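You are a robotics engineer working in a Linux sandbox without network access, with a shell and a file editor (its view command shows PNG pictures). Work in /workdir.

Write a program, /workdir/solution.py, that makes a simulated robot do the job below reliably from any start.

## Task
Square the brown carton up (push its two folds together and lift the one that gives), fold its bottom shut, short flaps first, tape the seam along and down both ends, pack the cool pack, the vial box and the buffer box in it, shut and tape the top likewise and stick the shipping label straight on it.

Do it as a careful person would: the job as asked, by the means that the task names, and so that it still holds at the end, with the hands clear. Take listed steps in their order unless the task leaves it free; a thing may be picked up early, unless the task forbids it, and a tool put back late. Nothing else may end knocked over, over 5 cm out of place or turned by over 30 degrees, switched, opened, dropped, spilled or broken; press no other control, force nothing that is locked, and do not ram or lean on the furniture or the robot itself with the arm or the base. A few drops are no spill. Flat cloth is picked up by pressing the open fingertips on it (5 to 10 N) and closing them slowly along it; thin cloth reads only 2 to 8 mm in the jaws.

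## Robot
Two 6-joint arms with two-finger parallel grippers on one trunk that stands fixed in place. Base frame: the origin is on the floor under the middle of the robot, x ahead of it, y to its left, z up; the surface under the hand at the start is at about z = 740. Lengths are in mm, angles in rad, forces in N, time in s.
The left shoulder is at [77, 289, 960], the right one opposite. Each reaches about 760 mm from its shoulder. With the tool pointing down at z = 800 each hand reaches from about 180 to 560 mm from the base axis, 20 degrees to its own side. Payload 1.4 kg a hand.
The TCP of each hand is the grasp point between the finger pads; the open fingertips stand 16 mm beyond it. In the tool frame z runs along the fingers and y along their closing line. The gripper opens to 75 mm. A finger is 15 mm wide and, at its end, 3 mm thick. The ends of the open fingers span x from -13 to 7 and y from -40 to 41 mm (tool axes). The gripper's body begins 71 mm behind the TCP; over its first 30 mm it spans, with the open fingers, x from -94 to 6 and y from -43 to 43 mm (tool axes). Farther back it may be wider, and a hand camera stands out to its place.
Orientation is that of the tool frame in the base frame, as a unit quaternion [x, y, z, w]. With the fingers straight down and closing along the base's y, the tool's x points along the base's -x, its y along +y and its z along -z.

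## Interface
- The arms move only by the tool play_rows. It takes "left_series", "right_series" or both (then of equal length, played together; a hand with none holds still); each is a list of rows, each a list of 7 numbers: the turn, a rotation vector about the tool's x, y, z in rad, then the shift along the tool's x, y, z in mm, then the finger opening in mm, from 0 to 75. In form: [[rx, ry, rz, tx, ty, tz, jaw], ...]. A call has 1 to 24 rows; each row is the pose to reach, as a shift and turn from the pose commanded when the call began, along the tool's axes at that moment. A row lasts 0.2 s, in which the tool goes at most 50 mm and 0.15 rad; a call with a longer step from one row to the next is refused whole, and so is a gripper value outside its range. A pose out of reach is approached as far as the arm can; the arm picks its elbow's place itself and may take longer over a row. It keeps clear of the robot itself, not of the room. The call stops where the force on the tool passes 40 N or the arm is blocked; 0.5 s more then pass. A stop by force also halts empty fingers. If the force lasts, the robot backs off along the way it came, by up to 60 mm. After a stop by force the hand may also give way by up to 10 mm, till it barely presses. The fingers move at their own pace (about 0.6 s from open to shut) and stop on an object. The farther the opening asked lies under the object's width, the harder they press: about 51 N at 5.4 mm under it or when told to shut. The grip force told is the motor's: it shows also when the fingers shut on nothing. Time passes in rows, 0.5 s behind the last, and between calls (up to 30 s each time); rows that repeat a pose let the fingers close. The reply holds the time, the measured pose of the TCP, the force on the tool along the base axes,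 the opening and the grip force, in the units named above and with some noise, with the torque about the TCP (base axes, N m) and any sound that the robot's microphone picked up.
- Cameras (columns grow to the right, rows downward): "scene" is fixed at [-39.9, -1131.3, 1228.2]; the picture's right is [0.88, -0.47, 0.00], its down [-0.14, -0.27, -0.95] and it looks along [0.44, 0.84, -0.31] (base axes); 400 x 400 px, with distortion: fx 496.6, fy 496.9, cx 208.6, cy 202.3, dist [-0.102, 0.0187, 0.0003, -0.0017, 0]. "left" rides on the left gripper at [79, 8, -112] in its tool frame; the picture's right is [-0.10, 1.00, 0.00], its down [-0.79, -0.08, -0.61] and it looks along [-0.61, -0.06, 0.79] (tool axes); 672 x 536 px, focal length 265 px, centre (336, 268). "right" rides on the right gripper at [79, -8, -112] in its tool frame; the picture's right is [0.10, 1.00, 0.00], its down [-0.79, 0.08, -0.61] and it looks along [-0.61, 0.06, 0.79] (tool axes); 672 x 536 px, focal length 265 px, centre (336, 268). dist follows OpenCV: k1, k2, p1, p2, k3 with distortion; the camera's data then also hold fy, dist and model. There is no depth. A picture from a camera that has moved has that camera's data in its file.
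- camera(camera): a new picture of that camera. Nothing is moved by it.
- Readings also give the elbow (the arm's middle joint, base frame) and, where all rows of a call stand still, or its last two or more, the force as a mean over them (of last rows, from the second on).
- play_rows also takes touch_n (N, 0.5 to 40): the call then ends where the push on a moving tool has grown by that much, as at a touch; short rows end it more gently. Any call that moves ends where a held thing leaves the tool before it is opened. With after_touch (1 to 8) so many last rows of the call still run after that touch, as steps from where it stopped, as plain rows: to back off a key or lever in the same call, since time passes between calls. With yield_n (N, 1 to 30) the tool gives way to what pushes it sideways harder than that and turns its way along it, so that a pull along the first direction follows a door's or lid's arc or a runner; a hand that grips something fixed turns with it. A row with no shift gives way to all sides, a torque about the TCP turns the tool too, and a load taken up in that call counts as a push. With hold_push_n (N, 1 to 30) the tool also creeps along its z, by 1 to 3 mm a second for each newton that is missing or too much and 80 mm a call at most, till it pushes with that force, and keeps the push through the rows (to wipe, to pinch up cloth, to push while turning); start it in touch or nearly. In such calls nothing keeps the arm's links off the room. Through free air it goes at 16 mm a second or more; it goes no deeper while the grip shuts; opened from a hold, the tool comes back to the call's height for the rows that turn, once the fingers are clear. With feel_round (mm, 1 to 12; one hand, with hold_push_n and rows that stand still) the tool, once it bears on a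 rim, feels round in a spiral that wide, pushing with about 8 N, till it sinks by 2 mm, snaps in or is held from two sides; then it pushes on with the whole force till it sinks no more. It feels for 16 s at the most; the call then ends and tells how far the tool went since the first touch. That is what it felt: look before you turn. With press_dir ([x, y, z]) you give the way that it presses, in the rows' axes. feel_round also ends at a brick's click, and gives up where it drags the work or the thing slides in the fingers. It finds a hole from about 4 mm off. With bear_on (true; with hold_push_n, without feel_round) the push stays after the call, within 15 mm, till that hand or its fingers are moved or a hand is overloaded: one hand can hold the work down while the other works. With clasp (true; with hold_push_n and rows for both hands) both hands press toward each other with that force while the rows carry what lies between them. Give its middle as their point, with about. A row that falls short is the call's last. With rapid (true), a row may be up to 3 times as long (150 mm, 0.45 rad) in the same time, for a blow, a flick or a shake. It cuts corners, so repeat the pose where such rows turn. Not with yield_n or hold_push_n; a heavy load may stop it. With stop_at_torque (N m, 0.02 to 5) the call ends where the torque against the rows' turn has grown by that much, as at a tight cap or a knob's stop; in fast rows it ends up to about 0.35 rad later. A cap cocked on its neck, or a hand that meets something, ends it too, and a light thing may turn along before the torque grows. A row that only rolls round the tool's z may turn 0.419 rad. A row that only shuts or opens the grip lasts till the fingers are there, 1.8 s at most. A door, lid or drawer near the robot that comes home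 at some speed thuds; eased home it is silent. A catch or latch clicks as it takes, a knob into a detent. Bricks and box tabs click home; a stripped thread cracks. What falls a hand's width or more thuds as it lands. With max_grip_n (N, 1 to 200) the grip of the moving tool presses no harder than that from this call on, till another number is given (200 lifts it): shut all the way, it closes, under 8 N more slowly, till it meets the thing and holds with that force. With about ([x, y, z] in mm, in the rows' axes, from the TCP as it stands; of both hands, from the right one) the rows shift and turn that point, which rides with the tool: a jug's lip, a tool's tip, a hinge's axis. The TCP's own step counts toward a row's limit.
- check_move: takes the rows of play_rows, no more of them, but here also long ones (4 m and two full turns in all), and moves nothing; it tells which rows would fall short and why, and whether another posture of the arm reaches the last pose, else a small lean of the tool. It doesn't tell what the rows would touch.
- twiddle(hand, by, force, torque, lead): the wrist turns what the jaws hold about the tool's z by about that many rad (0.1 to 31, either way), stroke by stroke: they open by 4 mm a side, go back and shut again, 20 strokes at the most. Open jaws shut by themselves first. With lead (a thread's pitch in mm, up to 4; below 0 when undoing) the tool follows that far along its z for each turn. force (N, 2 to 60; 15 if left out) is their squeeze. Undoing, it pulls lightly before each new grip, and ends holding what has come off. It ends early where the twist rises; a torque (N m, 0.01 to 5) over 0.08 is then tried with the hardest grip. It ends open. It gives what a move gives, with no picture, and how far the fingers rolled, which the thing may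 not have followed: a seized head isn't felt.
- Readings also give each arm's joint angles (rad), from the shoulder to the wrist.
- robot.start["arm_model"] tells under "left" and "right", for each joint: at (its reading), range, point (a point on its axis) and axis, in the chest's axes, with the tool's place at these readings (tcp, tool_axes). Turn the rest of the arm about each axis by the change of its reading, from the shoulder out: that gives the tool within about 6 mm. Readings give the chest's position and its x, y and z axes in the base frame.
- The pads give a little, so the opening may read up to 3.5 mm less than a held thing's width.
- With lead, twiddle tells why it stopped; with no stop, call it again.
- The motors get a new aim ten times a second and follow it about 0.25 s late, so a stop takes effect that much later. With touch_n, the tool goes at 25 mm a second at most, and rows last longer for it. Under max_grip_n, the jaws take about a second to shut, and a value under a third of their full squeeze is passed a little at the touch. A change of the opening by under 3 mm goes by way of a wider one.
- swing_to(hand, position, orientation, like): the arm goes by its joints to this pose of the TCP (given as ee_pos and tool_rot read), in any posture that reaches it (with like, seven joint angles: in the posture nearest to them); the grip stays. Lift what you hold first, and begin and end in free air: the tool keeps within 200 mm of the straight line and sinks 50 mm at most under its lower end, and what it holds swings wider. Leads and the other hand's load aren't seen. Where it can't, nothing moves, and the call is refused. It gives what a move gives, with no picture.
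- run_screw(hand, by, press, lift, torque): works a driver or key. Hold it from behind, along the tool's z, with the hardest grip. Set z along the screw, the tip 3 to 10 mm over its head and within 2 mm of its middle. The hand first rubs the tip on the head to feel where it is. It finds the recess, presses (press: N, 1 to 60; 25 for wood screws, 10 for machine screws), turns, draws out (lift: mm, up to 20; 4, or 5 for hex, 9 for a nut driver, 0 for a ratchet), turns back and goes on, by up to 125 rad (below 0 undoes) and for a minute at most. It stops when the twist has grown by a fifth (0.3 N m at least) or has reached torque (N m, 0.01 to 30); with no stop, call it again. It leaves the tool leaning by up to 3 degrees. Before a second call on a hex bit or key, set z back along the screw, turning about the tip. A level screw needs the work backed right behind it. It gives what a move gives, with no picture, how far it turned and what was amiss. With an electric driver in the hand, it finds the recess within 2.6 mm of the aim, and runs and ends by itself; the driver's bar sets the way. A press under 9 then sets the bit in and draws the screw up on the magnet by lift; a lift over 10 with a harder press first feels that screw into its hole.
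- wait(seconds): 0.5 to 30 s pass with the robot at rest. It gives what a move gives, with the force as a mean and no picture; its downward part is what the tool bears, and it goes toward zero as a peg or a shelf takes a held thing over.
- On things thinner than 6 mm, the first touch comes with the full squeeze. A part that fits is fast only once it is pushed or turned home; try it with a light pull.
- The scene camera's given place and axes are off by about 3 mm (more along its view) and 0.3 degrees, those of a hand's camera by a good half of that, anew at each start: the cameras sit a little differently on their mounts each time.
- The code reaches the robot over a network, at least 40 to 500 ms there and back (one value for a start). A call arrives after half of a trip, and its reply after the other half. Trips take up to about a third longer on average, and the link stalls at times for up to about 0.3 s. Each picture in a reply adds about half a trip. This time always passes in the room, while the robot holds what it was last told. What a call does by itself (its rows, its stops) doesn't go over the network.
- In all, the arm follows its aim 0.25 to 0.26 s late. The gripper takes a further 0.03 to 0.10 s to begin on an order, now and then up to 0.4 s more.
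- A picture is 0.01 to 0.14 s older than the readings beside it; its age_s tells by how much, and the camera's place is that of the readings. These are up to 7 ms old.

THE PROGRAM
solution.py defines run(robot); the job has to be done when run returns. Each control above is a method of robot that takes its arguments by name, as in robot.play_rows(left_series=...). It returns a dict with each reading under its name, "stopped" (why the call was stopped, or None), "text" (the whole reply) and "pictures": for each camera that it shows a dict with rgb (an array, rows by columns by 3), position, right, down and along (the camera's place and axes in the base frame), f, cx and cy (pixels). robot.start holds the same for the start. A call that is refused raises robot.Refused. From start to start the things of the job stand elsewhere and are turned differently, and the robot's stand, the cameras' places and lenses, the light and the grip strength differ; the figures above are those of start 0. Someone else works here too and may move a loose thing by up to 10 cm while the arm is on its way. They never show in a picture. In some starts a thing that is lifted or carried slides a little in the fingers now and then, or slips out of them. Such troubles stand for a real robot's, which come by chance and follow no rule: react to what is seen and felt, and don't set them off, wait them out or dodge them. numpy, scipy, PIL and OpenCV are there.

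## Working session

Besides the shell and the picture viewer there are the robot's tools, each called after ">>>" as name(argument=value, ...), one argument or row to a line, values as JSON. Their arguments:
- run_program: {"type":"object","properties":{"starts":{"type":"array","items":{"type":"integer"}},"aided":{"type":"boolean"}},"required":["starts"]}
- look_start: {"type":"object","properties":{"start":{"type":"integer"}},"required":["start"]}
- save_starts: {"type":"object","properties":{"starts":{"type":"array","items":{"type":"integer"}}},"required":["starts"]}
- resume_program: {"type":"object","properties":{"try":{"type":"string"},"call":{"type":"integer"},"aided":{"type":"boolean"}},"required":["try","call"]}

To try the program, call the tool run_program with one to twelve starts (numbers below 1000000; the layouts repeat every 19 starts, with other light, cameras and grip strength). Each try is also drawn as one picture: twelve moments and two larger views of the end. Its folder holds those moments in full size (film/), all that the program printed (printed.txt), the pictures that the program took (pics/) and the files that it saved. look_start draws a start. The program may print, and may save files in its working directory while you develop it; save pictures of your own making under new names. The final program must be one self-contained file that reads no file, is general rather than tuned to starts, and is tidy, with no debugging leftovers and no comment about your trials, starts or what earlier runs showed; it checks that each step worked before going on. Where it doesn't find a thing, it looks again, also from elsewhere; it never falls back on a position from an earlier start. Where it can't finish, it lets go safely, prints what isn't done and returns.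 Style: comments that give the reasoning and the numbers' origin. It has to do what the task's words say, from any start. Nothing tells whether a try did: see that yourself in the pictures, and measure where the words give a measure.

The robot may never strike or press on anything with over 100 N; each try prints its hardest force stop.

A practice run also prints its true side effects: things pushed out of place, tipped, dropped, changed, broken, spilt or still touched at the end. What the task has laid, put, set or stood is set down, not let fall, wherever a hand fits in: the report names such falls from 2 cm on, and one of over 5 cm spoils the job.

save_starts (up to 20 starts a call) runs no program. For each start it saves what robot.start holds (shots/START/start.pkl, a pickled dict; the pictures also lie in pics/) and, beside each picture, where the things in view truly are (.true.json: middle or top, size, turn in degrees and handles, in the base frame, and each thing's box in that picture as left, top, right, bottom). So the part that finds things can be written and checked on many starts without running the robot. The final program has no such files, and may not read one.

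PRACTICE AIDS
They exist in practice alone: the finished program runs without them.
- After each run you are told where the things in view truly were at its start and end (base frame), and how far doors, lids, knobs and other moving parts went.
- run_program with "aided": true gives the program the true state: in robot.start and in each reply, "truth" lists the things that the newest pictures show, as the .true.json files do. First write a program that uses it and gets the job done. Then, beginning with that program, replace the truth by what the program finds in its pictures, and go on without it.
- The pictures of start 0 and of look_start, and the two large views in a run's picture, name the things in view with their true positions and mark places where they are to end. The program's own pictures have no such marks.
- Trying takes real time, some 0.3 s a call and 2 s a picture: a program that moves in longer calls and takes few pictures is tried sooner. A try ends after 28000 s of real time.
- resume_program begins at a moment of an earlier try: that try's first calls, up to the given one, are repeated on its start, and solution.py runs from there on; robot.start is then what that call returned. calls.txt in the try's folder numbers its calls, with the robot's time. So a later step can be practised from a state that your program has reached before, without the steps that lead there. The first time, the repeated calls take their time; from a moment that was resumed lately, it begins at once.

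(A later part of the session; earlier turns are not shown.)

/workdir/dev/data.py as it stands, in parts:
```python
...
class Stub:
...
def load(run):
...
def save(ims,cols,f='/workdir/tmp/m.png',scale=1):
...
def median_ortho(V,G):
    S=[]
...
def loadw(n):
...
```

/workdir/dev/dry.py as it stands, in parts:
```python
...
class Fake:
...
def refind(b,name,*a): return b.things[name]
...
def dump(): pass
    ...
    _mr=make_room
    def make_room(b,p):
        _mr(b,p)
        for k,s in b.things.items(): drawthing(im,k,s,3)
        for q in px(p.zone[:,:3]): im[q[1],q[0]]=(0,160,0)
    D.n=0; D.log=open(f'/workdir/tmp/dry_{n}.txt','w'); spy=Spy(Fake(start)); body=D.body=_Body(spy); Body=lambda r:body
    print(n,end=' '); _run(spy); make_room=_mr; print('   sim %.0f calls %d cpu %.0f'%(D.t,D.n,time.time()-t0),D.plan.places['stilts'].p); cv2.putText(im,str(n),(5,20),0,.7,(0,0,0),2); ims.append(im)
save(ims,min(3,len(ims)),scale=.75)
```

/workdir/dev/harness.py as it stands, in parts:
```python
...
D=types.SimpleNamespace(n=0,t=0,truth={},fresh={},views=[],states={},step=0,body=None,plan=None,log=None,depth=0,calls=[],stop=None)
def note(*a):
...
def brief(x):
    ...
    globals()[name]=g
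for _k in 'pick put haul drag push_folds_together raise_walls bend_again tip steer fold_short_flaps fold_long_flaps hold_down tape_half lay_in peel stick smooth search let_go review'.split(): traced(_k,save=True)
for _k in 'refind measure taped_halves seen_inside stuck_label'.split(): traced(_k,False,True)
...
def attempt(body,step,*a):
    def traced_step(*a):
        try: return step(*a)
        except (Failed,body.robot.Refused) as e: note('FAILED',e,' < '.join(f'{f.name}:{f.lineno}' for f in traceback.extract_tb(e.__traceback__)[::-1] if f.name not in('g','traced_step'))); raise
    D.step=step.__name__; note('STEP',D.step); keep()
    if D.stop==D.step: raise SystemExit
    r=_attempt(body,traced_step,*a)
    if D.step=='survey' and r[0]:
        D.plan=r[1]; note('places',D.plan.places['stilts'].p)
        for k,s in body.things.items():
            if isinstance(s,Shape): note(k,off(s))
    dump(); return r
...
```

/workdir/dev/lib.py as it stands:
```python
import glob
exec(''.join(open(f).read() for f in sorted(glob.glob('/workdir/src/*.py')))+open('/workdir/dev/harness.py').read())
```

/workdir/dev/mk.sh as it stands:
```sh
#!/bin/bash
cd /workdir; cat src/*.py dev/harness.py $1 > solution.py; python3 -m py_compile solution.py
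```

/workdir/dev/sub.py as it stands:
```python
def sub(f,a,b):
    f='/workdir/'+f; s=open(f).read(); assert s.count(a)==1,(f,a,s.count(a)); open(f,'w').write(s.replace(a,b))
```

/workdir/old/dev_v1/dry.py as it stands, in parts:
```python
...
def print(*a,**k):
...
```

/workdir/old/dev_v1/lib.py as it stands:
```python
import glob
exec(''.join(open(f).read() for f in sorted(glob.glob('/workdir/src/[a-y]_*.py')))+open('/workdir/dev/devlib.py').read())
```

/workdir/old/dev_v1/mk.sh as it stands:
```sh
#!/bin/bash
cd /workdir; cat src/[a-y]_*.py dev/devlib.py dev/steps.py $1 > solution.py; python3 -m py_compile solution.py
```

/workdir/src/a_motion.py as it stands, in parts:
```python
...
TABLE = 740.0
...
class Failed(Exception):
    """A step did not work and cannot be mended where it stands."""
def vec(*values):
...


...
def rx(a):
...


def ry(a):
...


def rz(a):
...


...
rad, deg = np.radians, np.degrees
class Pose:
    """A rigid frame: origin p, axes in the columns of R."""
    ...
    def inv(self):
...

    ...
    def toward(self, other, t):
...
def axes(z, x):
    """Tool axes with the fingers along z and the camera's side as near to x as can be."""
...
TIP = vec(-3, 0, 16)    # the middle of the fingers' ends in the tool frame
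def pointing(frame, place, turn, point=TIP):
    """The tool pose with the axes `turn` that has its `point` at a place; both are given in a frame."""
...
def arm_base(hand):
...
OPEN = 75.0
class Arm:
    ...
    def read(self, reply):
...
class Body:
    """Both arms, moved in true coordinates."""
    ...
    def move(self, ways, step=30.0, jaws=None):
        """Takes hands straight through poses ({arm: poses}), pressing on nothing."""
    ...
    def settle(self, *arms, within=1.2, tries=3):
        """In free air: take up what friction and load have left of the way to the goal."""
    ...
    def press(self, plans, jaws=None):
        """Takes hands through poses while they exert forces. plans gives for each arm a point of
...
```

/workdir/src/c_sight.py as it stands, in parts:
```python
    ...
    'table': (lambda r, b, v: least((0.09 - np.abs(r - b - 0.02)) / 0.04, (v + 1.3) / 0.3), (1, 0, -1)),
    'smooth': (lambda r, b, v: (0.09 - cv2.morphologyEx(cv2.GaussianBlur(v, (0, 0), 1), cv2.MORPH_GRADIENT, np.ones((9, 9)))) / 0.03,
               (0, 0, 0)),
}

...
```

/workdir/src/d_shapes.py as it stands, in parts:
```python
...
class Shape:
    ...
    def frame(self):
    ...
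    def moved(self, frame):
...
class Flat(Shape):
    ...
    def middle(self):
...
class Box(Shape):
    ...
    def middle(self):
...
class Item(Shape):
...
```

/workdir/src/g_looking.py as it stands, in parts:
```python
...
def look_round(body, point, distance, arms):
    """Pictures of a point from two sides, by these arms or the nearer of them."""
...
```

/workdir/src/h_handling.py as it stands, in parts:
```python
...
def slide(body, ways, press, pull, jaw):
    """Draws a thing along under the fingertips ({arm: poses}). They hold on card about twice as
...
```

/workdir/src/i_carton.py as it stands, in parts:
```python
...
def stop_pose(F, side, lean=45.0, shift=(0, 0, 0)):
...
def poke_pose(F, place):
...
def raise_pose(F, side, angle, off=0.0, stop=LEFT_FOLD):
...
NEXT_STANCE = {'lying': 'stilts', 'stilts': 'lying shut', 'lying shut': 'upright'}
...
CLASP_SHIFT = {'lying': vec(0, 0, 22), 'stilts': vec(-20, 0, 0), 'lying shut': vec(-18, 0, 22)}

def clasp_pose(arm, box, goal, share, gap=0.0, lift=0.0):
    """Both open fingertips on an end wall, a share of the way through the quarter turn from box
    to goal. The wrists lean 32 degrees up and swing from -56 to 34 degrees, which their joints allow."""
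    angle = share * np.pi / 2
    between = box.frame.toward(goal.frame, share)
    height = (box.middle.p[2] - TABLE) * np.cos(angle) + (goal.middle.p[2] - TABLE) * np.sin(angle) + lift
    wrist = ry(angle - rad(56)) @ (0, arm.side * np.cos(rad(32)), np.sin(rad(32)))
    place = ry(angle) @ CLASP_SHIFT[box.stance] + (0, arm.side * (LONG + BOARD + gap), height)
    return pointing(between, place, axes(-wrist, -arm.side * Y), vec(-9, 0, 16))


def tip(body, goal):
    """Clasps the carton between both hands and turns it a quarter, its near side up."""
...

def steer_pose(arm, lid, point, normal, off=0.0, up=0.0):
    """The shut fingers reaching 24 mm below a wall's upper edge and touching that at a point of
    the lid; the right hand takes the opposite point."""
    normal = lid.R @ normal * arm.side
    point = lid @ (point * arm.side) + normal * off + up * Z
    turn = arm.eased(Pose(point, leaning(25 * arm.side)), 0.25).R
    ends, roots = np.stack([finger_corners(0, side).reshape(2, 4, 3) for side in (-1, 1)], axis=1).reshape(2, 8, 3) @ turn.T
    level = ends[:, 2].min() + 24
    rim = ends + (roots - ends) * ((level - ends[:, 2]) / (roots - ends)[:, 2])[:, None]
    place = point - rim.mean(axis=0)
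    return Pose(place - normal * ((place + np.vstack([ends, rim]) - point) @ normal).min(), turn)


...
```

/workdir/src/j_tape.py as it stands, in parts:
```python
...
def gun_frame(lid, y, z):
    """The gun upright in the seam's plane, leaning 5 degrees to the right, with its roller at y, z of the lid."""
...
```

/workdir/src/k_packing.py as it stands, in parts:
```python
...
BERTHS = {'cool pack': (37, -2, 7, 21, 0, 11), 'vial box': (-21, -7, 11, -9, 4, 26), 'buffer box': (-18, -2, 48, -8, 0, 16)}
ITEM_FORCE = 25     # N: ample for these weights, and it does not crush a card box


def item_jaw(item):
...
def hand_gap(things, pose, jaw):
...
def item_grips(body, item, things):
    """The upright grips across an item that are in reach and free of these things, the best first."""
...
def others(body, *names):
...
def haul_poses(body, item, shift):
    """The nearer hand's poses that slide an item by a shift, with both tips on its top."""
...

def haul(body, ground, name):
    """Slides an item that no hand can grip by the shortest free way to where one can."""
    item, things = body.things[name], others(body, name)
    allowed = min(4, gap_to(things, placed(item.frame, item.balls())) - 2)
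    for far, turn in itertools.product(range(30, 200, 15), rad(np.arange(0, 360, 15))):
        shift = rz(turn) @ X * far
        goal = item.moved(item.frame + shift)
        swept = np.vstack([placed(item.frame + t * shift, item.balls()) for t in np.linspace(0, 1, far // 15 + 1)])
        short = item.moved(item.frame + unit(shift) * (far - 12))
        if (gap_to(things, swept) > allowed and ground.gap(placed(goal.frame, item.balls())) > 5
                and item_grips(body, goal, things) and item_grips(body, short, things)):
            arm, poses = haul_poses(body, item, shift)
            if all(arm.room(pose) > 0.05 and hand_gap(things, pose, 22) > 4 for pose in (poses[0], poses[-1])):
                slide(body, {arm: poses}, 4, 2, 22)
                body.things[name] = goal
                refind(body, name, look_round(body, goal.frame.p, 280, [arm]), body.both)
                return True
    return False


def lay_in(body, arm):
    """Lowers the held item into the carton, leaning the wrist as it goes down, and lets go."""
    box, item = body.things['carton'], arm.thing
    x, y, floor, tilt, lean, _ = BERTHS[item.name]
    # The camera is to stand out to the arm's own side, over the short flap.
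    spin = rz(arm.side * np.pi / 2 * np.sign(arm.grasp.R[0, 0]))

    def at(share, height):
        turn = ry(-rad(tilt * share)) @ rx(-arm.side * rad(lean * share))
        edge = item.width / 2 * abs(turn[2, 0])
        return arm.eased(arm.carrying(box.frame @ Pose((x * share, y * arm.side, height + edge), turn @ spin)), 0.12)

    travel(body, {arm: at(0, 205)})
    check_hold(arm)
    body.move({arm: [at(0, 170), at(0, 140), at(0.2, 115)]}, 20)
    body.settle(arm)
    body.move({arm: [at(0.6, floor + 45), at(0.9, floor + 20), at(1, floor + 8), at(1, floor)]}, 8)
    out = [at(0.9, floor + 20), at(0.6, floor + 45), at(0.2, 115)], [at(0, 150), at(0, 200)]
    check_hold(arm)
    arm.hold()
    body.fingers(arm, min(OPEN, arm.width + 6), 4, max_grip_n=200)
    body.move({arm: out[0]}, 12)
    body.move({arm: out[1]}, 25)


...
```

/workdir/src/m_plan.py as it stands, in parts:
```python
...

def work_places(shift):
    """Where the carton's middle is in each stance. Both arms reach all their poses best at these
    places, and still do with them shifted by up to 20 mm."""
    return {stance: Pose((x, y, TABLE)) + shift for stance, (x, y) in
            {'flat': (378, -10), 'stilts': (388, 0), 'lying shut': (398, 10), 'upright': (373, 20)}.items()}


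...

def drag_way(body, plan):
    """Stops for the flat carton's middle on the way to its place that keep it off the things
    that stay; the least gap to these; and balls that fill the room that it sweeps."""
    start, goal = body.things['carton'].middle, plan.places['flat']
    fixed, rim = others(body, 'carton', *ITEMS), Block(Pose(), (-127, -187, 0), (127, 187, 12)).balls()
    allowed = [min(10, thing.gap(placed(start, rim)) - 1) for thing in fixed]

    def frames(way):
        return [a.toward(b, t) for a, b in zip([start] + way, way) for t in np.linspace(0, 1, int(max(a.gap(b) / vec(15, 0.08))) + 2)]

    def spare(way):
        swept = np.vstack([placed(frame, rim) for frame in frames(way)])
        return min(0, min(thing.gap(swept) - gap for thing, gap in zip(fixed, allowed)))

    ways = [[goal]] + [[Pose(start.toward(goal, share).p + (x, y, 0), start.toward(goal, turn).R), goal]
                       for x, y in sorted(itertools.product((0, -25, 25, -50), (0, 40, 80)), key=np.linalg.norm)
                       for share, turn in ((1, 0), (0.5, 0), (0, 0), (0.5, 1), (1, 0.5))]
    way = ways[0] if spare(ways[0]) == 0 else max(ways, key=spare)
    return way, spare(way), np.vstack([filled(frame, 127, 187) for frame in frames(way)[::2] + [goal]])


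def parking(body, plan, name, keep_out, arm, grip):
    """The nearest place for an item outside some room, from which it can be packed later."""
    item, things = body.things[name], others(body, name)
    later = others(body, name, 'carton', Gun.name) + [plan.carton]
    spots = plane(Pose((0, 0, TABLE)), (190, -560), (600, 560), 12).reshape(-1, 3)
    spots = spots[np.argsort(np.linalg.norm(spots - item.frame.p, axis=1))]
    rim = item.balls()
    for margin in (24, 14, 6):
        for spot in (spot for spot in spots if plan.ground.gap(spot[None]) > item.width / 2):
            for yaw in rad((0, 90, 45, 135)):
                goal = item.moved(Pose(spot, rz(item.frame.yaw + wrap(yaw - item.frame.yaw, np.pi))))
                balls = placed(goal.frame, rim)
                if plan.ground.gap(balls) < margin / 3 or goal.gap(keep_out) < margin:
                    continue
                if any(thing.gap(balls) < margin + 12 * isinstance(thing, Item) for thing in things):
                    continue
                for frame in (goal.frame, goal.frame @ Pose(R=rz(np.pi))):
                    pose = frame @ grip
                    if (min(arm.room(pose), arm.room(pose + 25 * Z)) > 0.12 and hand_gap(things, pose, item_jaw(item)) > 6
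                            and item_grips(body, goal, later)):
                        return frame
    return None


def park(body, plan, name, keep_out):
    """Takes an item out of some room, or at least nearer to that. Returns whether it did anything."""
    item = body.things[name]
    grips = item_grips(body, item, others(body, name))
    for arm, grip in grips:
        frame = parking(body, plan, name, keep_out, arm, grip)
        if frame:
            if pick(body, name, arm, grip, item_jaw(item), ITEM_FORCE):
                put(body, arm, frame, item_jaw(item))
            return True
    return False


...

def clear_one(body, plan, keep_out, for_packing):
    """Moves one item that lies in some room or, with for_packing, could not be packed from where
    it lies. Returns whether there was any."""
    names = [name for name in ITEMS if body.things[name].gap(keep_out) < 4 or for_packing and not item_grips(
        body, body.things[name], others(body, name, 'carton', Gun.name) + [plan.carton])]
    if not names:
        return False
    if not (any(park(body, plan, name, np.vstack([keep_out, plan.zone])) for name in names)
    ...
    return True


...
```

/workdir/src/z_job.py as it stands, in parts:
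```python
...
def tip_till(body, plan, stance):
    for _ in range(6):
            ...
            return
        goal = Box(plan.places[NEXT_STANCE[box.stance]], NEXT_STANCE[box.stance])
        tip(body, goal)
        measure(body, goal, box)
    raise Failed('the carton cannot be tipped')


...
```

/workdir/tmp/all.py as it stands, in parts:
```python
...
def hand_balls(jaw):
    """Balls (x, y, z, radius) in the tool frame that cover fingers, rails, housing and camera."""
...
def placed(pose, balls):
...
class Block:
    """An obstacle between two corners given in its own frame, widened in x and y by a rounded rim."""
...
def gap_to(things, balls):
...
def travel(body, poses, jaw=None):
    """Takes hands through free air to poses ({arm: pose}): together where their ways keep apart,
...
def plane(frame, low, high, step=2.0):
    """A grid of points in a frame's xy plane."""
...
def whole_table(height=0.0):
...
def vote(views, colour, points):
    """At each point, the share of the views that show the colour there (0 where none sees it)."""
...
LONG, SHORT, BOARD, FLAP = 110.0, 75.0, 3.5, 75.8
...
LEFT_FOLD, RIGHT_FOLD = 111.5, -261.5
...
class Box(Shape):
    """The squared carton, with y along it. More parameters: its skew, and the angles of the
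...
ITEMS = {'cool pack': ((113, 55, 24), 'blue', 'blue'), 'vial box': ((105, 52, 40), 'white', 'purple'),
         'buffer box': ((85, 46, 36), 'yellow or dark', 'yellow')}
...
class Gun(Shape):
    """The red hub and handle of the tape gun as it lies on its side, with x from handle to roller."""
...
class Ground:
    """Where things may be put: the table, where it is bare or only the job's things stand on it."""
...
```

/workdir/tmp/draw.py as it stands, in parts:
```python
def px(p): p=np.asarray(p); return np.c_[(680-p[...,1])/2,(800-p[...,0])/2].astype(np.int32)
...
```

```bash
cd /workdir; python3 - <<'E'
exec(open('dev/sub.py').read())
s=open('src/i_carton.py').read()
a=s.index('def clasp_pose('); b=s.index('def steer_pose(')
s=s[:a]+'''def clasp_pose(arm, box, goal, share, gap=0.0, lift=0.0, swing=-56.0):
    """Both open fingertips on an end wall, a share of the way from box to goal. The wrist leans
    32 degrees off the wall's normal: at first toward `swing` degrees ahead of the vertical."""
    angle = share * np.pi / 2 * (goal.stance != box.stance)
    between = box.frame.toward(goal.frame, share)
    height = (box.middle.p[2] - TABLE) * np.cos(angle) + (goal.middle.p[2] - TABLE) * np.sin(angle) + lift
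    wrist = ry(angle + rad(swing)) @ (0, arm.side * np.cos(rad(32)), np.sin(rad(32)))
    place = ry(angle) @ CLASP_SHIFT[box.stance] + (0, arm.side * (LONG + BOARD + gap), height)
    return pointing(between, place, axes(-wrist, -arm.side * Y), vec(-9, 0, 16))


def clasp_swing(arm, box, goal):
    """The joints' least room and the swing that gives the most: a quarter turn takes nearly the
    whole range of the wrist's pitch."""
    def room(swing):
        return min(arm.room(clasp_pose(arm, box, goal, *stage, swing))
                   for stage in ((0, 22, 0), (0, 0, 0), (0, 0, 22), (0.5, 0, 22), (1, 0, 22), (1, 22, 0)))
    return max((room(swing), swing) for swing in (range(-66, -43, 2) if goal.stance != box.stance else range(-40, 21, 5)))


def clasp(body, goal):
    """Lifts the carton between both hands and sets it down as the goal: in the same stance, or
    turned a quarter with its near side up."""
    box = body.things['carton']
    swings = {arm: clasp_swing(arm, box, goal)[1] for arm in body.both}

    def at(arm, share, gap, lift=0):
        return clasp_pose(arm, box, goal, share, gap, lift, swings[arm])

    def squeeze(rows):
        body.press({arm: (TIP, [(at(arm, share, gap, lift), box.frame.toward(goal.frame, share).R @ (0, -arm.side * force, 0))
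                                for share, gap, lift, force in rows]) for arm in body.both})

    travel(body, {arm: at(arm, 0, 30, 90) for arm in body.both}, OPEN)
    body.move({arm: [at(arm, 0, 22), at(arm, 0, 12)] for arm in body.both}, 22)
    body.settle(*body.both)
    squeeze([(0, gap, 0, force) for gap, force in ((6, 0), (2, 0), (0, 2), (0, 4), (0, 6), (0, 7), (0, 7))])
    body.things['carton'] = goal
    squeeze([(0, 0, lift, 7) for lift in (8, 16, 22)] + [(share, 0, 22, 7) for share in np.linspace(0.04, 1, 21)])
    squeeze([(1, 0, lift, 7) for lift in (15, 9, 4, 0, -3, -3)]
            + [(1, gap, 0, force) for gap, force in ((0, 4), (0, 1), (5, 0), (15, 0), (22, 0))])
    body.move({arm: [Pose(at(arm, 1, 45, 60).p, at(arm, 0.75, 45).R)] for arm in body.both})


'''+s[b:]
open('src/i_carton.py','w').write(s)
sub('src/z_job.py','''        goal = Box(plan.places[NEXT_STANCE[box.stance]], NEXT_STANCE[box.stance])
        tip(body, goal)
''','''        goal = Box(plan.places[NEXT_STANCE[box.stance]], NEXT_STANCE[box.stance])
        if min(clasp_swing(arm, box, goal)[0] for arm in body.both) < 0.08:
            goal = box.moved(plan.places[box.stance])       # first to where the wrists can make the turn
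        clasp(body, goal)
''')
s=open('src/m_plan.py').read()
a=s.index('def work_places('); b=s.index('def drag_way(')
s=s[:a]+'''# Where the carton's middle is in each stance. Both arms reach all their poses best at these
# places, and still do with them shifted by up to 20 mm.
PLACES = {stance: Pose((x, y, TABLE)) for stance, (x, y) in
          {'lying': (378, -10), 'stilts': (388, 0), 'lying shut': (398, 10), 'upright': (373, 20)}.items()}


def filled(frame, half_x, half_y, heights=(5,)):
    points = np.vstack([plane(frame + up * Z, (-half_x, -half_y), (half_x + 1, half_y + 1), 18).reshape(-1, 3) for up in heights]
                       + [Block(frame, (-half_x, -half_y, heights[0]), (half_x, half_y, heights[-1])).balls()[:, :3]])
    return np.c_[points, np.zeros(len(points))]


def low(parts):
    """Of sets of balls, those that things on the table may meet."""
    balls = np.vstack(parts)
    return balls[balls[:, 2] - balls[:, 3] < TABLE + 110]


def squaring_zone(body, F):
    """Balls that fill the room which the walls and the hands sweep in squaring up."""
    box = Box(F, 'lying')
    hands = [(stop_pose(F, 1, shift=shift), 0) for shift in ((0, 0, 0), (0, 25, 8), (0, 80, 50))]
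    hands += [(poke_pose(F, (3, -285, 1)), 0), (raise_pose(F, 1, 15, 22), 50)]
    hands += [(clasp_pose(arm, box, box, 0, 25), OPEN) for arm in body.both]
    return low([placed(pose, hand_balls(jaw)) for pose, jaw in hands]
               + [filled(F @ Pose((0, -SHORT, 0)), 127, 187), filled(F @ Pose((0, -60, 0)), 127, 175, (40, 75)),
                  filled(F @ Pose((0, LEFT_FOLD, 0), rx(rad(30))) @ Pose((0, SHORT, 0)), 127, SHORT)])


def work_zone(body):
    """Likewise for the carton, the hands and the gun in tipping, turning and taping."""
    boxes = [Box(frame, stance) for stance, frame in PLACES.items()]
    hands = [clasp_pose(arm, box, goal, share, gap) for arm in body.both for box, goal in zip(boxes, boxes[1:])
             for share, gap in ((0, 25), (0.25, 0), (0.5, 0), (0.75, 0), (1, 25))]
    return low([placed(pose, hand_balls(OPEN)) for pose in hands]
               + [placed(gun_frame(boxes[3].lid, y, z), Gun(Pose()).balls()) for y, z in ((-139, -52), (-165, -20))]
               + [filled(PLACES[stance] @ Pose(R=rz(yaw)), SHORT + BOARD, LONG + BOARD, (5, 70))
                  for stance in ('stilts', 'upright') for yaw in rad(np.arange(0, 180, 20))]
               + [filled(PLACES['lying shut'] - 40 * X, 95, LONG + BOARD, (5, 70))])


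class Plan:
    """The places for the work, as near to the best ones as the feeder, the leaflet and the
    table's edge allow, and the room that it takes up."""

    def __init__(self, body, ground):
        self.ground, fixed = ground, [body.things['label'], body.things['leaflet']]

        def freedom(zone, near_side):
            return min(gap_to(fixed, zone), ground.gap(near_side[None]), 14)

        zone = work_zone(body)
        shift = max((vec(x, y, 0) for x in range(-20, 21, 5) for y in range(-20, 21, 5)), key=lambda shift: freedom(
            zone + np.r_[shift, 0], PLACES['stilts'].p + shift - SHORT * X) - 0.2 * np.linalg.norm(shift))
        self.places = {stance: frame + shift for stance, frame in PLACES.items()}
        best = self.places['lying']
        local = placed(best.inv(), squaring_zone(body, best))

        def merit(F):
            room = min(body.right.room(raise_pose(F, 1, 150)), body.left.room(stop_pose(F, 1, 30, (0, 130, 140))))
            return freedom(placed(F, local), F @ (-55, 0, 0)) + 100 * min(room, 0.15) - np.dot(F.gap(best), (0.04, 12))

        F = max((Pose(best.p + (x, y, 0), rz(rad(yaw))) for x in range(-75, 16, 15) for y in range(-30, 31, 10)
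                 for yaw in range(-20, 11, 5)), key=merit)
        self.places['flat'] = F @ Pose((0, -SHORT, 0))
        self.zone = np.vstack([zone + np.r_[shift, 0], placed(F, local)])
        self.carton = Box(self.places['upright'], 'upright')
        self.home = self.station = None     # of the gun


'''+s[b:]
open('src/m_plan.py','w').write(s)
sub('dev/harness.py',"bend_again tip steer","bend_again clasp steer")
sub('dev/harness.py',"note('places',D.plan.places['stilts'].p)","note('places',D.plan.places['stilts'].p,brief(D.plan.places['flat']))")
E
(timeout 570 python3 dev/dry.py 0 1 2 3 4 5 > tmp/o1.txt 2>&1; cp tmp/m.png tmp/m1.png) & (timeout 570 python3 dev/dry.py 6 8 11 14 18 > tmp/o2.txt 2>&1; cp tmp/m.png tmp/m2.png); wait; cat tmp/o1.txt tmp/o2.txt
```

```text
0 The carton is packed, taped and labelled.
   sim 1224 calls 554 cpu 94 [388.   0. 740.]
1 The carton is packed, taped and labelled.
   sim 1195 calls 541 cpu 86 [388.   0. 740.]
2 The carton is packed, taped and labelled.
   sim 1167 calls 531 cpu 67 [388.   0. 740.]
3 The carton is packed, taped and labelled.
   sim 1169 calls 523 cpu 85 [388.   0. 740.]
4 The carton is packed, taped and labelled.
   sim 1228 calls 555 cpu 77 [388.   0. 740.]
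5 Trouble: there is no room to put the items aside
Trouble: there is no room to put the items aside
Trouble: there is no room to put the items aside
Not done: squaring the carton up; shutting and taping its bottom; turning it over; packing the three items; shutting and taping its top; sticking the label on
   sim 131 calls 74 cpu 25 [388.   0. 740.]
```

```bash
cd /workdir; for n in 5 6 8 11 14 18; do echo == $n; grep -v "= pick" tmp/dry_$n.txt | sed -n '2p;9,22p' | cut -c1-150; tail -1 tmp/dry_$n.txt; done; grep -h "tight" tmp/dry_[0-4].txt | head -20
```

```text
== 5
#1 t3  places [388.   0. 740.] [378. -85. 740.]@0
#1 t3  STEP square_up
#1 t3  > drag  [378. -85. 740.]@0
#10 t24  > pick  tape gun right [-76. -18.  28.]@180 60.0
#21 t40  > put  right [ 395. -473.  740.]@70 60.0
#28 t53  > pick  vial box left [ 0.  0. 42.]@0 72.0 25
#39 t70  > put  left [562. 244. 740.]@-135 72.0
#47 t83  > haul   buffer box
#47 t83  = haul False
#47 t83  FAILED there is no room to put the items aside clear_one:2365 < make_room:2383 < make_room:56 < square_up:2423
#47 t83  > let_go 
#48 t86  > haul   buffer box
#48 t86  = haul False
#48 t86  FAILED there is no room to put the items aside clear_one:2365 < make_room:2383 < make_room:56 < square_up:2423
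#48 t86  > let_go 
#73 t129  > let_go 
== 6
#1 t3  places [388.   0. 740.] [363. -85. 740.]@0
#1 t3  STEP square_up
#1 t3  > pick  vial box left [ 0.  0. 42.]@0 72.0 25
#13 t25  > put  left [526. 244. 740.]@135 72.0
#21 t38  > pick  buffer box left [ 0.  0. 32.]@180 66.0 25
#32 t57  > put  left [406. 208. 740.]@0 66.0
#40 t70  > drag  [363. -85. 740.]@0
#50 t92  > pick  tape gun right [-76. -18.  28.]@180 60.0
#61 t109  > put  right [ 285. -470.  740.]@55 60.0
#68 t122  FAILED there is no room to put the items aside clear_one:2365 < make_room:2383 < make_room:56 < square_up:2423
#68 t122  > let_go 
#68 t122  > let_go 
== 8
== 11
== 14
== 18
#530 t1180    tight left [362.1 -12.9 932. ] 0.004grep: tmp/dry_8.txt: No such file or directory
tail: cannot open 'tmp/dry_8.txt' for reading: No such file or directory
grep: tmp/dry_11.txt: No such file or directory
tail: cannot open 'tmp/dry_11.txt' for reading: No such file or directory
grep: tmp/dry_14.txt: No such file or directory
tail: cannot open 'tmp/dry_14.txt' for reading: No such file or directory
grep: tmp/dry_18.txt: No such file or directory
tail: cannot open 'tmp/dry_18.txt' for reading: No such file or directory
```

View /workdir/tmp/m1.png

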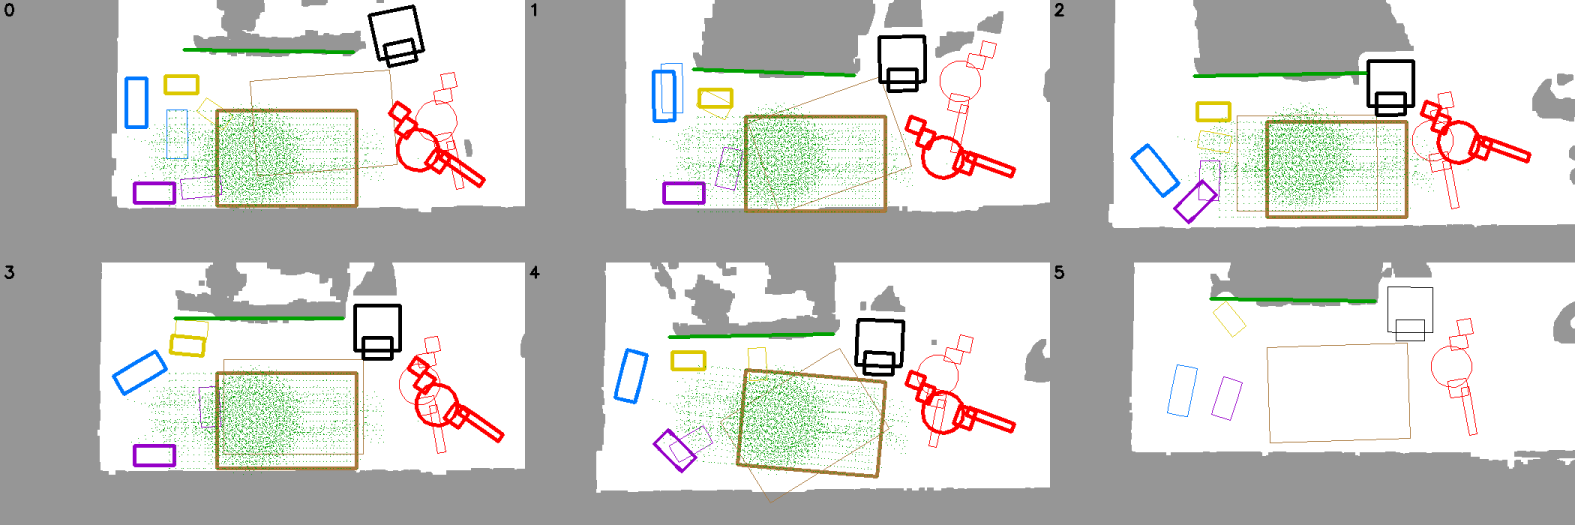

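```bash
cd /workdir; cat > tmp/t1.py <<'E'
exec(open('/workdir/dev/data.py').read())
b=Body(Stub(pickle.load(open(f'/workdir/runs/069_start7/log.pkl','rb'))[0]))
zs={'work':work_zone(b),'square':squaring_zone(b,PLACES['lying'])}
ys=range(360,60,-20)
for k,z in zs.items():
    print(k,'  ',*['%3d'%y for y in ys])
    for x in range(540,220,-20):
        row=[]
        for y in ys:
            d=np.hypot(z[:,0]-x,z[:,1]-y)-12; m=d<z[:,3]
            row.append('%3d'%(z[m,2]-np.sqrt(z[m,3]**2-np.maximum(d[m],0)**2)-TABLE).min() if m.any() else '  .')
        print('%6d '%x,*row)
ys=range(400,-100,-40); print('   ',*['%5d'%y for y in ys])
for x in range(580,180,-30):
    row=[]
    for y in ys:
        r=[]
        for yaw in (0,np.pi/2):
            it=Item(Pose((x,y,TABLE),rz(yaw)),'vial box'); g=[(a,gr) for a,gr in item_grips(b,it,[Box(PLACES['upright'],'upright')])]
            r.append('%2d'%(100*g[0][0].room(it.frame@g[0][1])) if g else ' -')
        row.append('/'.join(r))
    print(x,*row)
E
python3 tmp/t1.py
```

```text
work    360 340 320 300 280 260 240 220 200 180 160 140 120 100  80
   540    .   .   .   .   .   .   .   .   .   .   .   .   .   .   .
   520    .   .   .   .   .   .   .   .   .   .   .   .   .   .   .
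   500    .   .   .   .   .   .   .   .   .   .   .   .   .   .   5
   480    . 117   .   .   .   .  86  76  69  98   .   .   5   5   5
   460  101  95  90  86  87  57  63  70  69  63  91   5   5   5   5
   440   95  86  78  70   8   8  18  27  55  36  45   5   5   5   5
   420   97  86  75  66  27  27  32  37  65  37  45   5   5   5   5
   400  109  93  79  67  33  42  76 114   .   .   5   5   5   5   5
   380    .   . 101  78  45  49  50  57  61   .   5   5   5   5   5
   360    . 115 100  90  50  26  26  36  46  46   5   5   5   5   5
   340  115 104  96  89  72  67  58  62  67  77   5   5   5   5   5
   320  111 104  99  93  87  87  70  69  85  72  72   5   5   5   5
   300  116 107 105 103 104 106  88  72  72  72  72   5   5   5   5
   280    . 122 119 119   .   .   .   .  98   .   .   .   5   5   5
   260    .   .   .   .   .   .   .   .   .   .   .   .   5   5   5
   240    .   .   .   .   .   .   .   .   .   .   .   .   .   .   5
square    360 340 320 300 280 260 240 220 200 180 160 140 120 100  80
   540    .   .   .   .   .   .   .   .   .   .   .   .   .   .   .
   520    .   .   .   .   .   .   .   .   .   .   .   .   .   .   .
   500    .   .   .   .   .   .   .  68  57  47  36  23  14   4   5
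   480    .   .   .   .  80  99  79  39  30  49  41  23  14   4   5
   460    .   .   .  77  75  79  33  27  25  29  41  23  14   4   5
   440    .   .   . 108  76  81  40  35  26  45  23  23  14   4  40
   420    .   . 126  77  75  75  33  27  25  22  34  14  12   4   5
   400    .   .   . 110  76  83  40  35  26  45  13  20   5   0   5
   380    .   .   .  77  75  53  33  27  25  28  16   3   8  -4   5
   360    .   . 118 101  80  49  26  36  30  46  16  23  14   0   5
   340    . 116 105  96  89  86  67  67  59  50  32  23  14   4   5
   320    . 111 104  99  93  90  73  68  59  50  41  23  14   4   5
   300    . 115 106 103 104  80  73  66  59  50  41  23  14   4   5
   280    .   . 119 119   .  83  74  67  59  50  41  23  14   4   5
   260    .   .   .   .   .   .  84  77  59  47  36  23  14   4   5
   240    .   .   .   .   .   .   .   .   .  50  41  25  14   4   5
      400   360   320   280   240   200   160   120    80    40     0   -40   -80
580  -/19  -/21  -/21  -/21  -/21  -/19  -/11  -/ -  -/ -  -/ -  -/ -  -/ -  -/ -
550  -/37  -/40  -/40  -/40  -/40  -/37  -/29  -/21  -/14  -/ -  -/ -  -/ -  -/14
520 26/44 31/48 33/53 33/53 31/48 26/36  -/28  -/ -  -/ -  -/ -  -/ -  -/ -  -/ -
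490 43/55 46/59 47/62 47/62 46/59 43/35  -/26  -/ -  -/ -  -/ -  -/ -  -/ -  -/ -
460 55/65 57/69 59/64 59/64 57/69  -/ -  -/ -  -/ -  -/ -  -/ -  -/ -  -/ -  -/ -
430 65/73 67/76 68/65 68/65 67/76  -/ -  -/ -  -/ -  -/ -  -/ -  -/ -  -/ -  -/ -
400 73/81 76/78 77/67 77/67 76/78  -/ -  -/ -  -/ -  -/ -  -/ -  -/ -  -/ -  -/ -
370 81/88 83/81 85/69 85/69 83/81  -/ -  -/ -  -/ -  -/ -  -/ -  -/ -  -/ -  -/ -
340 88/91 91/84 92/71 92/71 91/84  -/ -  -/ -  -/ -  -/ -  -/ -  -/ -  -/ -  -/ -
310 89/79 85/71 82/66 82/66 85/71  -/ -  -/ -  -/ -  -/ -  -/ -  -/ -  -/ -  -/ -
280 77/68 71/60 69/54 69/54 71/60  -/ -  -/ -  -/ -  -/ -  -/ -  -/ -  -/ -  -/ -
250 64/58 59/49 56/42 56/42 59/49 20/20  -/ -  -/ -  -/ -  -/ -  -/ -  -/ -  -/ -
220  -/48  -/39  -/31  -/31  -/39  -/48  -/60  -/73  -/88  -/87  -/78  -/87  -/88
190  -/40  -/29  -/21  -/21  -/29  -/40  -/52  -/66  -/82  -/91  -/81  -/91  -/82
```

```bash
cd /workdir; cat > tmp/t1.py <<'E'
exec(open('/workdir/dev/data.py').read())
ims=[]
for n in (6,11):
    b,V,T,P,S,lf,g=loadw(n); G=whole_table()
    f=lambda a:np.ascontiguousarray(a[::-1,::-1][130:,100:520])
    g3=lambda a:np.dstack([np.clip(a,0,1)*255]*3)
    ims+=[f(median_ortho(V,G)),f(g3(vote(V,'table',G))),f(g3(vote(V,'smooth',G)))]
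save(ims,3,scale=1.2)
E
python3 tmp/t1.py
```

```text
(no output)
```

View /workdir/tmp/m.png

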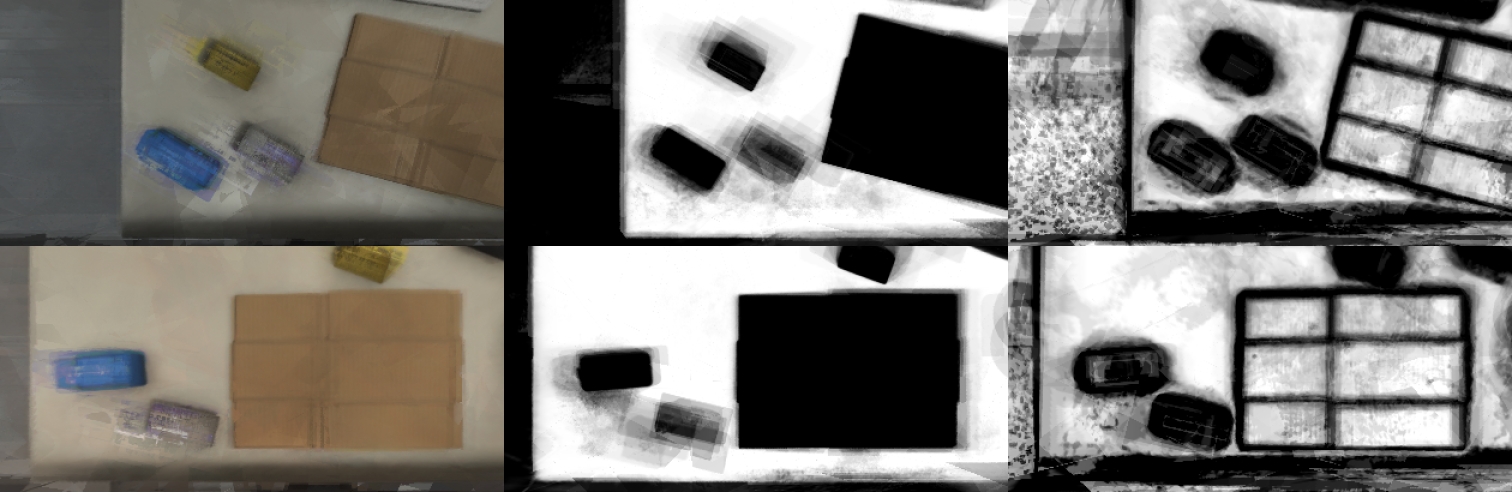

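```bash
cd /workdir; python3 - <<'E'
exec(open('dev/sub.py').read())
sub('src/c_sight.py','''    'smooth': (lambda r, b, v: (0.09 - cv2.morphologyEx(cv2.GaussianBlur(v, (0, 0), 1), cv2.MORPH_GRADIENT, np.ones((9, 9)))) / 0.03,
               (0, 0, 0)),
''','''    'smooth': (lambda r, b, v: (0.035 - cv2.dilate(np.abs(cv2.GaussianBlur(v, (0, 0), 1) - cv2.GaussianBlur(v, (0, 0), 3)),
                                                   np.ones((9, 9)))) / 0.015, (0, 0, 0)),
''')
s=open('src/k_packing.py').read()
a=s.index('def haul(body'); b=s.index('def lay_in(')
s=s[:a]+'''def haul_way(body, ground, item, things):
    """The shortest free shift that brings an item to where a hand can grip it, or None."""
    rim = item.balls()
    allowed = min(4, gap_to(things, placed(item.frame, rim)) - 2)
    for far, turn in itertools.product(range(30, 200, 15), rad(np.arange(0, 360, 15))):
        way = rz(turn) @ X
        frames = [item.frame + step * way for step in range(0, far + 1, 15)]
        if (ground.gap(placed(frames[-1], rim)) > 5 and gap_to(things, np.vstack([placed(frame, rim) for frame in frames])) > allowed
                and all(item_grips(body, item.moved(frame), things) for frame in frames[-2:])):
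            arm, poses = haul_poses(body, item, far * way)
            if all(arm.room(pose) > 0.05 and hand_gap(things, pose, HAUL_JAW) > 4 for pose in (poses[0], poses[-1])):
                return far * way
    return None


def haul(body, ground, name):
    """Slides an item that no hand can grip to where one can. Returns whether there was a way."""
    item = body.things[name]
    shift = haul_way(body, ground, item, others(body, name))
    if shift is None:
        return False
    arm, poses = haul_poses(body, item, shift)
    slide(body, {arm: poses}, 4, 2, HAUL_JAW)
    body.things[name] = item.moved(item.frame + shift)
    refind(body, name, look_round(body, item.frame.p + shift, 280, [arm]), body.both)
    return True


'''+s[b:]
s=s.replace('''crush a card box
''','''crush a card box
HAUL_JAW = 22.0
''')
open('src/k_packing.py','w').write(s)
s=open('src/m_plan.py').read()
a=s.index('def parking('); b=s.index('def park(')
s=s[:a]+'''def at_packing(body, plan, name):
    """What will stand about when it is this item's turn to be packed."""
    return others(body, 'carton', *list(BERTHS)[:list(BERTHS).index(name) + 1]) + [plan.carton]


def parking(body, plan, name, keep_out, arm, grip):
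    """A frame for an item outside some room, from which it can be packed later; or None."""
    item, things = body.things[name], others(body, name)
    rim, near = item.balls(), keep_out[keep_out[:, 2] - keep_out[:, 3] < TABLE + item.size[2]]
    options = []
    for spot in plane(Pose((0, 0, TABLE)), (190, -560), (590, 560), 10).reshape(-1, 3):
        if (np.linalg.norm((spot - arm_base(arm.hand))[:2]) > 530 or plan.ground.gap(spot[None]) < item.width / 2
                or np.hypot(*(near[:, :2] - spot[:2]).T).min() < item.width / 2):
            continue
        for yaw in rad((0, 90, 45, 135)):
            goal = item.moved(Pose(spot, rz(yaw)))
            balls = placed(goal.frame, rim)
            # Between two items there has to be room for a finger as well.
            gap = min(2 * plan.ground.gap(balls), goal.gap(keep_out), *(thing.gap(balls) - 12 * isinstance(thing, Item) for thing in things))
            if gap > 6:
                room, frame = max(((min(arm.room(frame @ grip + up * Z) for up in (0, 25)), frame)
                                   for frame in (goal.frame, goal.frame @ Pose(R=rz(np.pi)))), key=lambda option: option[0])
                if room > 0.12:
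                    options.append((min(gap, 22) + 30 * min(room, 0.4) - 0.01 * goal.frame.gap(item.frame)[0], frame))
    for _, frame in sorted(options, key=lambda option: -option[0]):
        if hand_gap(things, frame @ grip, item_jaw(item)) > 6 and item_grips(body, item.moved(frame), at_packing(body, plan, name)):
            return frame
    return None


'''+s[b:]
a=s.index('def clear_one('); b=s.index('def make_room(')
s=s[:a]+'''def packable(body, plan, name):
    item, things = body.things[name], at_packing(body, plan, name)
    return bool(item_grips(body, item, things)) or haul_way(body, plan.ground, item, things) is not None


def clear_one(body, plan, keep_out, for_packing):
    """Moves one item that lies in some room or, with for_packing, could not be packed from where
    it lies. Returns whether there was any."""
    names = [name for name in ITEMS if body.things[name].gap(keep_out) < 4 or for_packing and not packable(body, plan, name)]
    if not names:
        return False
    if not (any(park(body, plan, name, np.vstack([keep_out, plan.zone])) for name in names)
            or any(haul(body, plan.ground, name) for name in names if not item_grips(body, body.things[name], others(body, name)))
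            or not for_packing and any(park(body, plan, name, keep_out) for name in names)):
        raise Failed('there is no room to put the items aside')
    return True


'''+s[b:]
open('src/m_plan.py','w').write(s)
sub('dev/dry.py',"        for q in px(p.zone[:,:3]): im[q[1],q[0]]=(0,160,0)\n","        for q in px(p.zone[p.zone[:,2]-p.zone[:,3]<TABLE+45,:3]): im[q[1],q[0]]=(0,160,0)\n        if os.environ.get('ROOM'): raise SystemExit\n")
sub('dev/dry.py',"    print(n,end=' '); _run(spy); make_room=_mr;","    print(n,end=' ',flush=True)\n    try: _run(spy)\n    except SystemExit: pass\n    make_room=_mr;")
sub('dev/dry.py',"save(ims,min(3,len(ims)),scale=.75)","save(ims,min(3,len(ims)),f=os.environ.get('OUT','/workdir/tmp/m.png'),scale=.75)")
E
cat > tmp/rew.py <<'E'
exec(open('/workdir/dev/data.py').read())
for n in map(int,sys.argv[1:]):
    b,V,T,P,S,lf,g=loadw(n); x={h:a.errors.x for h,a in b.arms.items()}
    for k in ITEMS: S[k]=Item(S[k].frame,k)
    pickle.dump((x,S,lf,Ground(V,S.values())),open(f'/workdir/tmp/W_{n}.pkl','wb'))
E
export OMP_NUM_THREADS=1 OPENBLAS_NUM_THREADS=1
(python3 tmp/rew.py 0 1 2 3 4 5;ROOM=1 OUT=tmp/m1.png timeout 400 python3 dev/dry.py 0 1 2 3 4 5 > tmp/o1.txt 2>&1) & (python3 tmp/rew.py 6 7 8 11 14 18; ROOM=1 OUT=tmp/m2.png timeout 400 python3 dev/dry.py 6 7 8 11 14 18 > tmp/o2.txt 2>&1); wait; cat tmp/o1.txt tmp/o2.txt; python3 -c "
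from PIL import Image;import numpy as np
Image.fromarray(np.vstack([np.array(Image.open(f'tmp/m{i}.png')) for i in (1,2)])).save('tmp/m.png')"
```

```text
0    sim 174 calls 95 cpu 48 [388.   0. 740.]
1    sim 143 calls 74 cpu 55 [388.   0. 740.]
2    sim 141 calls 74 cpu 87 [388.   0. 740.]
3    sim 102 calls 53 cpu 29 [388.   0. 740.]
4    sim 178 calls 93 cpu 85 [388.   0. 740.]
5    sim 105 calls 53 cpu 29 [388.   0. 740.]
6    sim 144 calls 75 cpu 34 [388.   0. 740.]
7    sim 103 calls 54 cpu 46 [388.   0. 740.]
8    sim 103 calls 53 cpu 52 [388.   0. 740.]
11    sim 150 calls 82 cpu 75 [388.   0. 740.]
14    sim 156 calls 83 cpu 67 [368.  20. 740.]
18    sim 223 calls 115 cpu 110 [388.   0. 740.]
```

View /workdir/tmp/m.png

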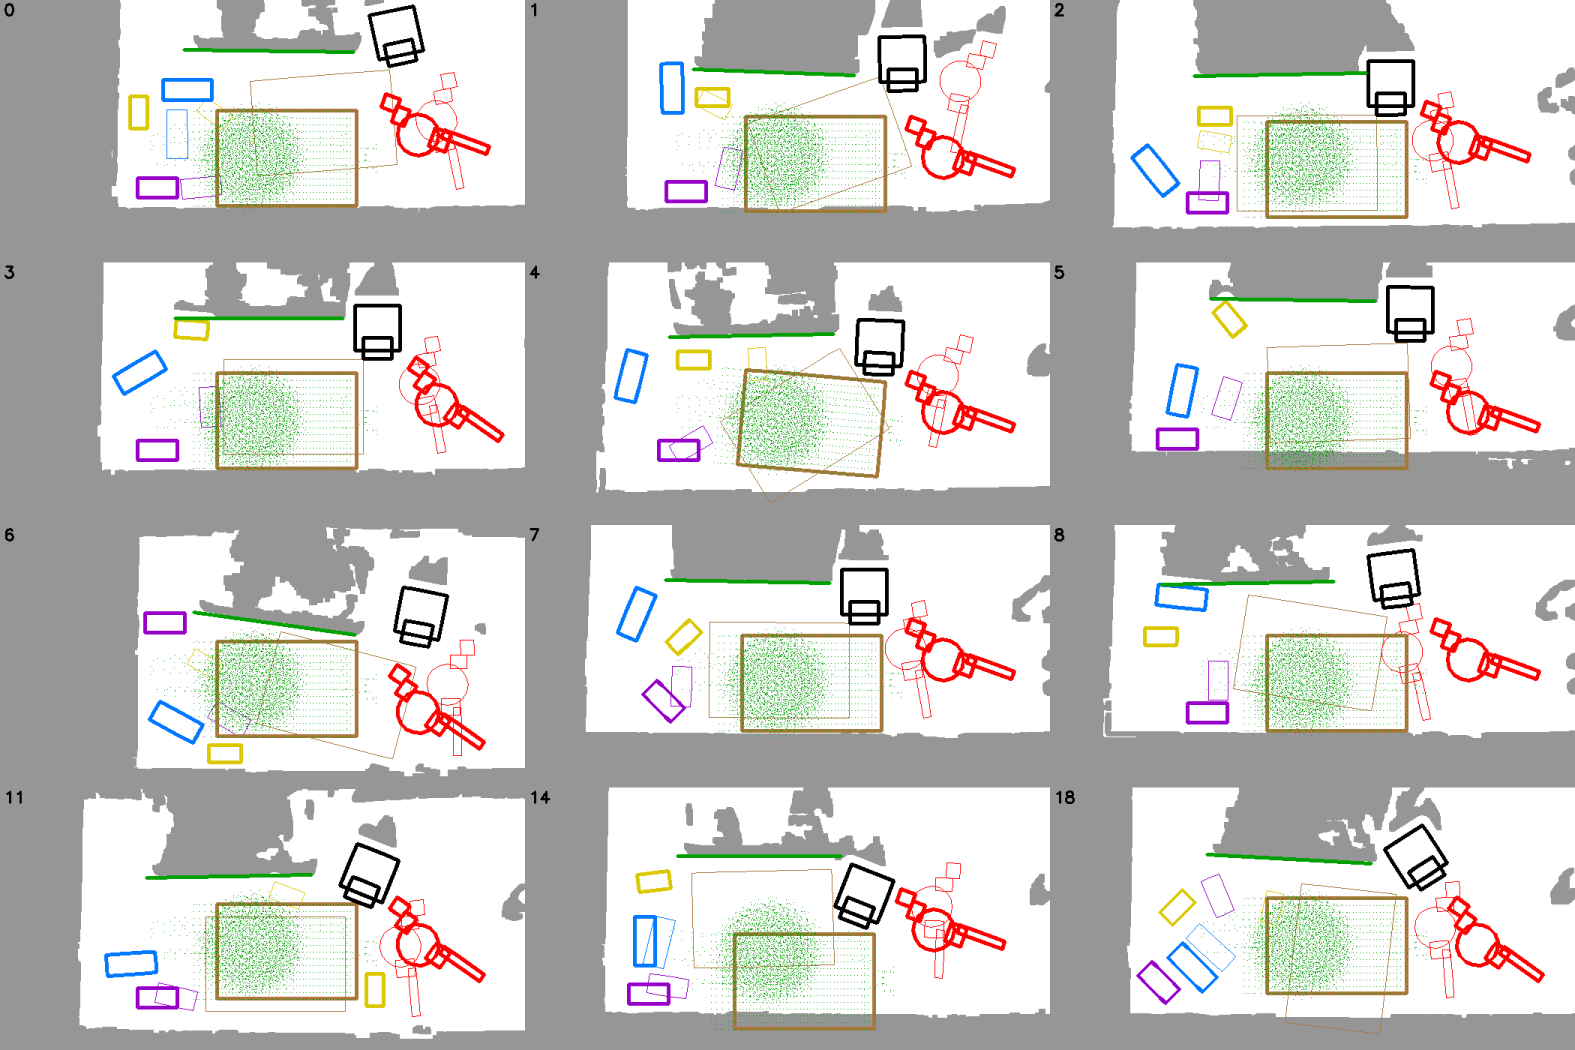

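```bash
cd /workdir; bash dev/mk.sh
```

```text
(no output)
```

>>> run_program(
  starts=[7,3,6,11],
  aided=true,
)

```text
start 7: the simulator could not run this start; take another

start 3: the simulator could not run this start; take another

start 6: the simulator could not run this start; take another

start 11: the simulator could not run this start; take another
```

```bash
cd /workdir; ls runs | tail -5; ls -la runs/070* 2>/dev/null | head -40; free -m
```

```text
069_start8
070_start11
070_start3
070_start6
070_start7
runs/070_start11:
total 148
drwxr-xr-x  4 agent agent   4096 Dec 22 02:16 .
drwxr-xr-x 87 agent agent   4096 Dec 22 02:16 ..
drwxr-xr-x  2 agent agent   4096 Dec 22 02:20 .link
-rw-r--r--  1 agent agent     19 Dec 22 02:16 log.txt
drwxr-xr-x  2 agent agent   4096 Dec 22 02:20 pics
-rw-r--r--  1 agent agent      0 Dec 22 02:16 printed.txt
-rw-r--r--  1 agent agent 128033 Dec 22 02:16 solution.py

runs/070_start3:
total 148
drwxr-xr-x  4 agent agent   4096 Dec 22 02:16 .
drwxr-xr-x 87 agent agent   4096 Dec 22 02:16 ..
drwxr-xr-x  2 agent agent   4096 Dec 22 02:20 .link
-rw-r--r--  1 agent agent     19 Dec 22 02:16 log.txt
drwxr-xr-x  2 agent agent   4096 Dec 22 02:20 pics
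-rw-r--r--  1 agent agent      0 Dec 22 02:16 printed.txt
-rw-r--r--  1 agent agent 128033 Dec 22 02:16 solution.py

runs/070_start6:
total 2496
drwxr-xr-x  4 agent agent    4096 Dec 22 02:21 .
drwxr-xr-x 87 agent agent    4096 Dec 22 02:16 ..
drwxr-xr-x  2 agent agent    4096 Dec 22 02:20 .link
-rw-r--r--  1 agent agent   53731 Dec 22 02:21 calls.pkl
-rw-r--r--  1 agent agent     525 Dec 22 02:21 log.txt
drwxr-xr-x  2 agent agent    4096 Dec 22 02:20 pics
-rw-r--r--  1 agent agent  762157 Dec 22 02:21 plan.pkl
-rw-r--r--  1 agent agent       0 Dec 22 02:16 printed.txt
-rw-r--r--  1 agent agent  128033 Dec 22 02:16 solution.py
-rw-r--r--  1 agent agent       5 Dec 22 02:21 states.pkl
-rw-r--r--  1 agent agent 1573028 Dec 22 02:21 views.pkl

runs/070_start7:
total 148
drwxr-xr-x  4 agent agent   4096 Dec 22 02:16 .
drwxr-xr-x 87 agent agent   4096 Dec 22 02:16 ..
drwxr-xr-x  2 agent agent   4096 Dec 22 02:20 .link
-rw-r--r--  1 agent agent     19 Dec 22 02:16 log.txt
               total        used        free      shared  buff/cache   available
Mem:            3987         359        3652          13         195        3627
Swap:              0           0           0
```

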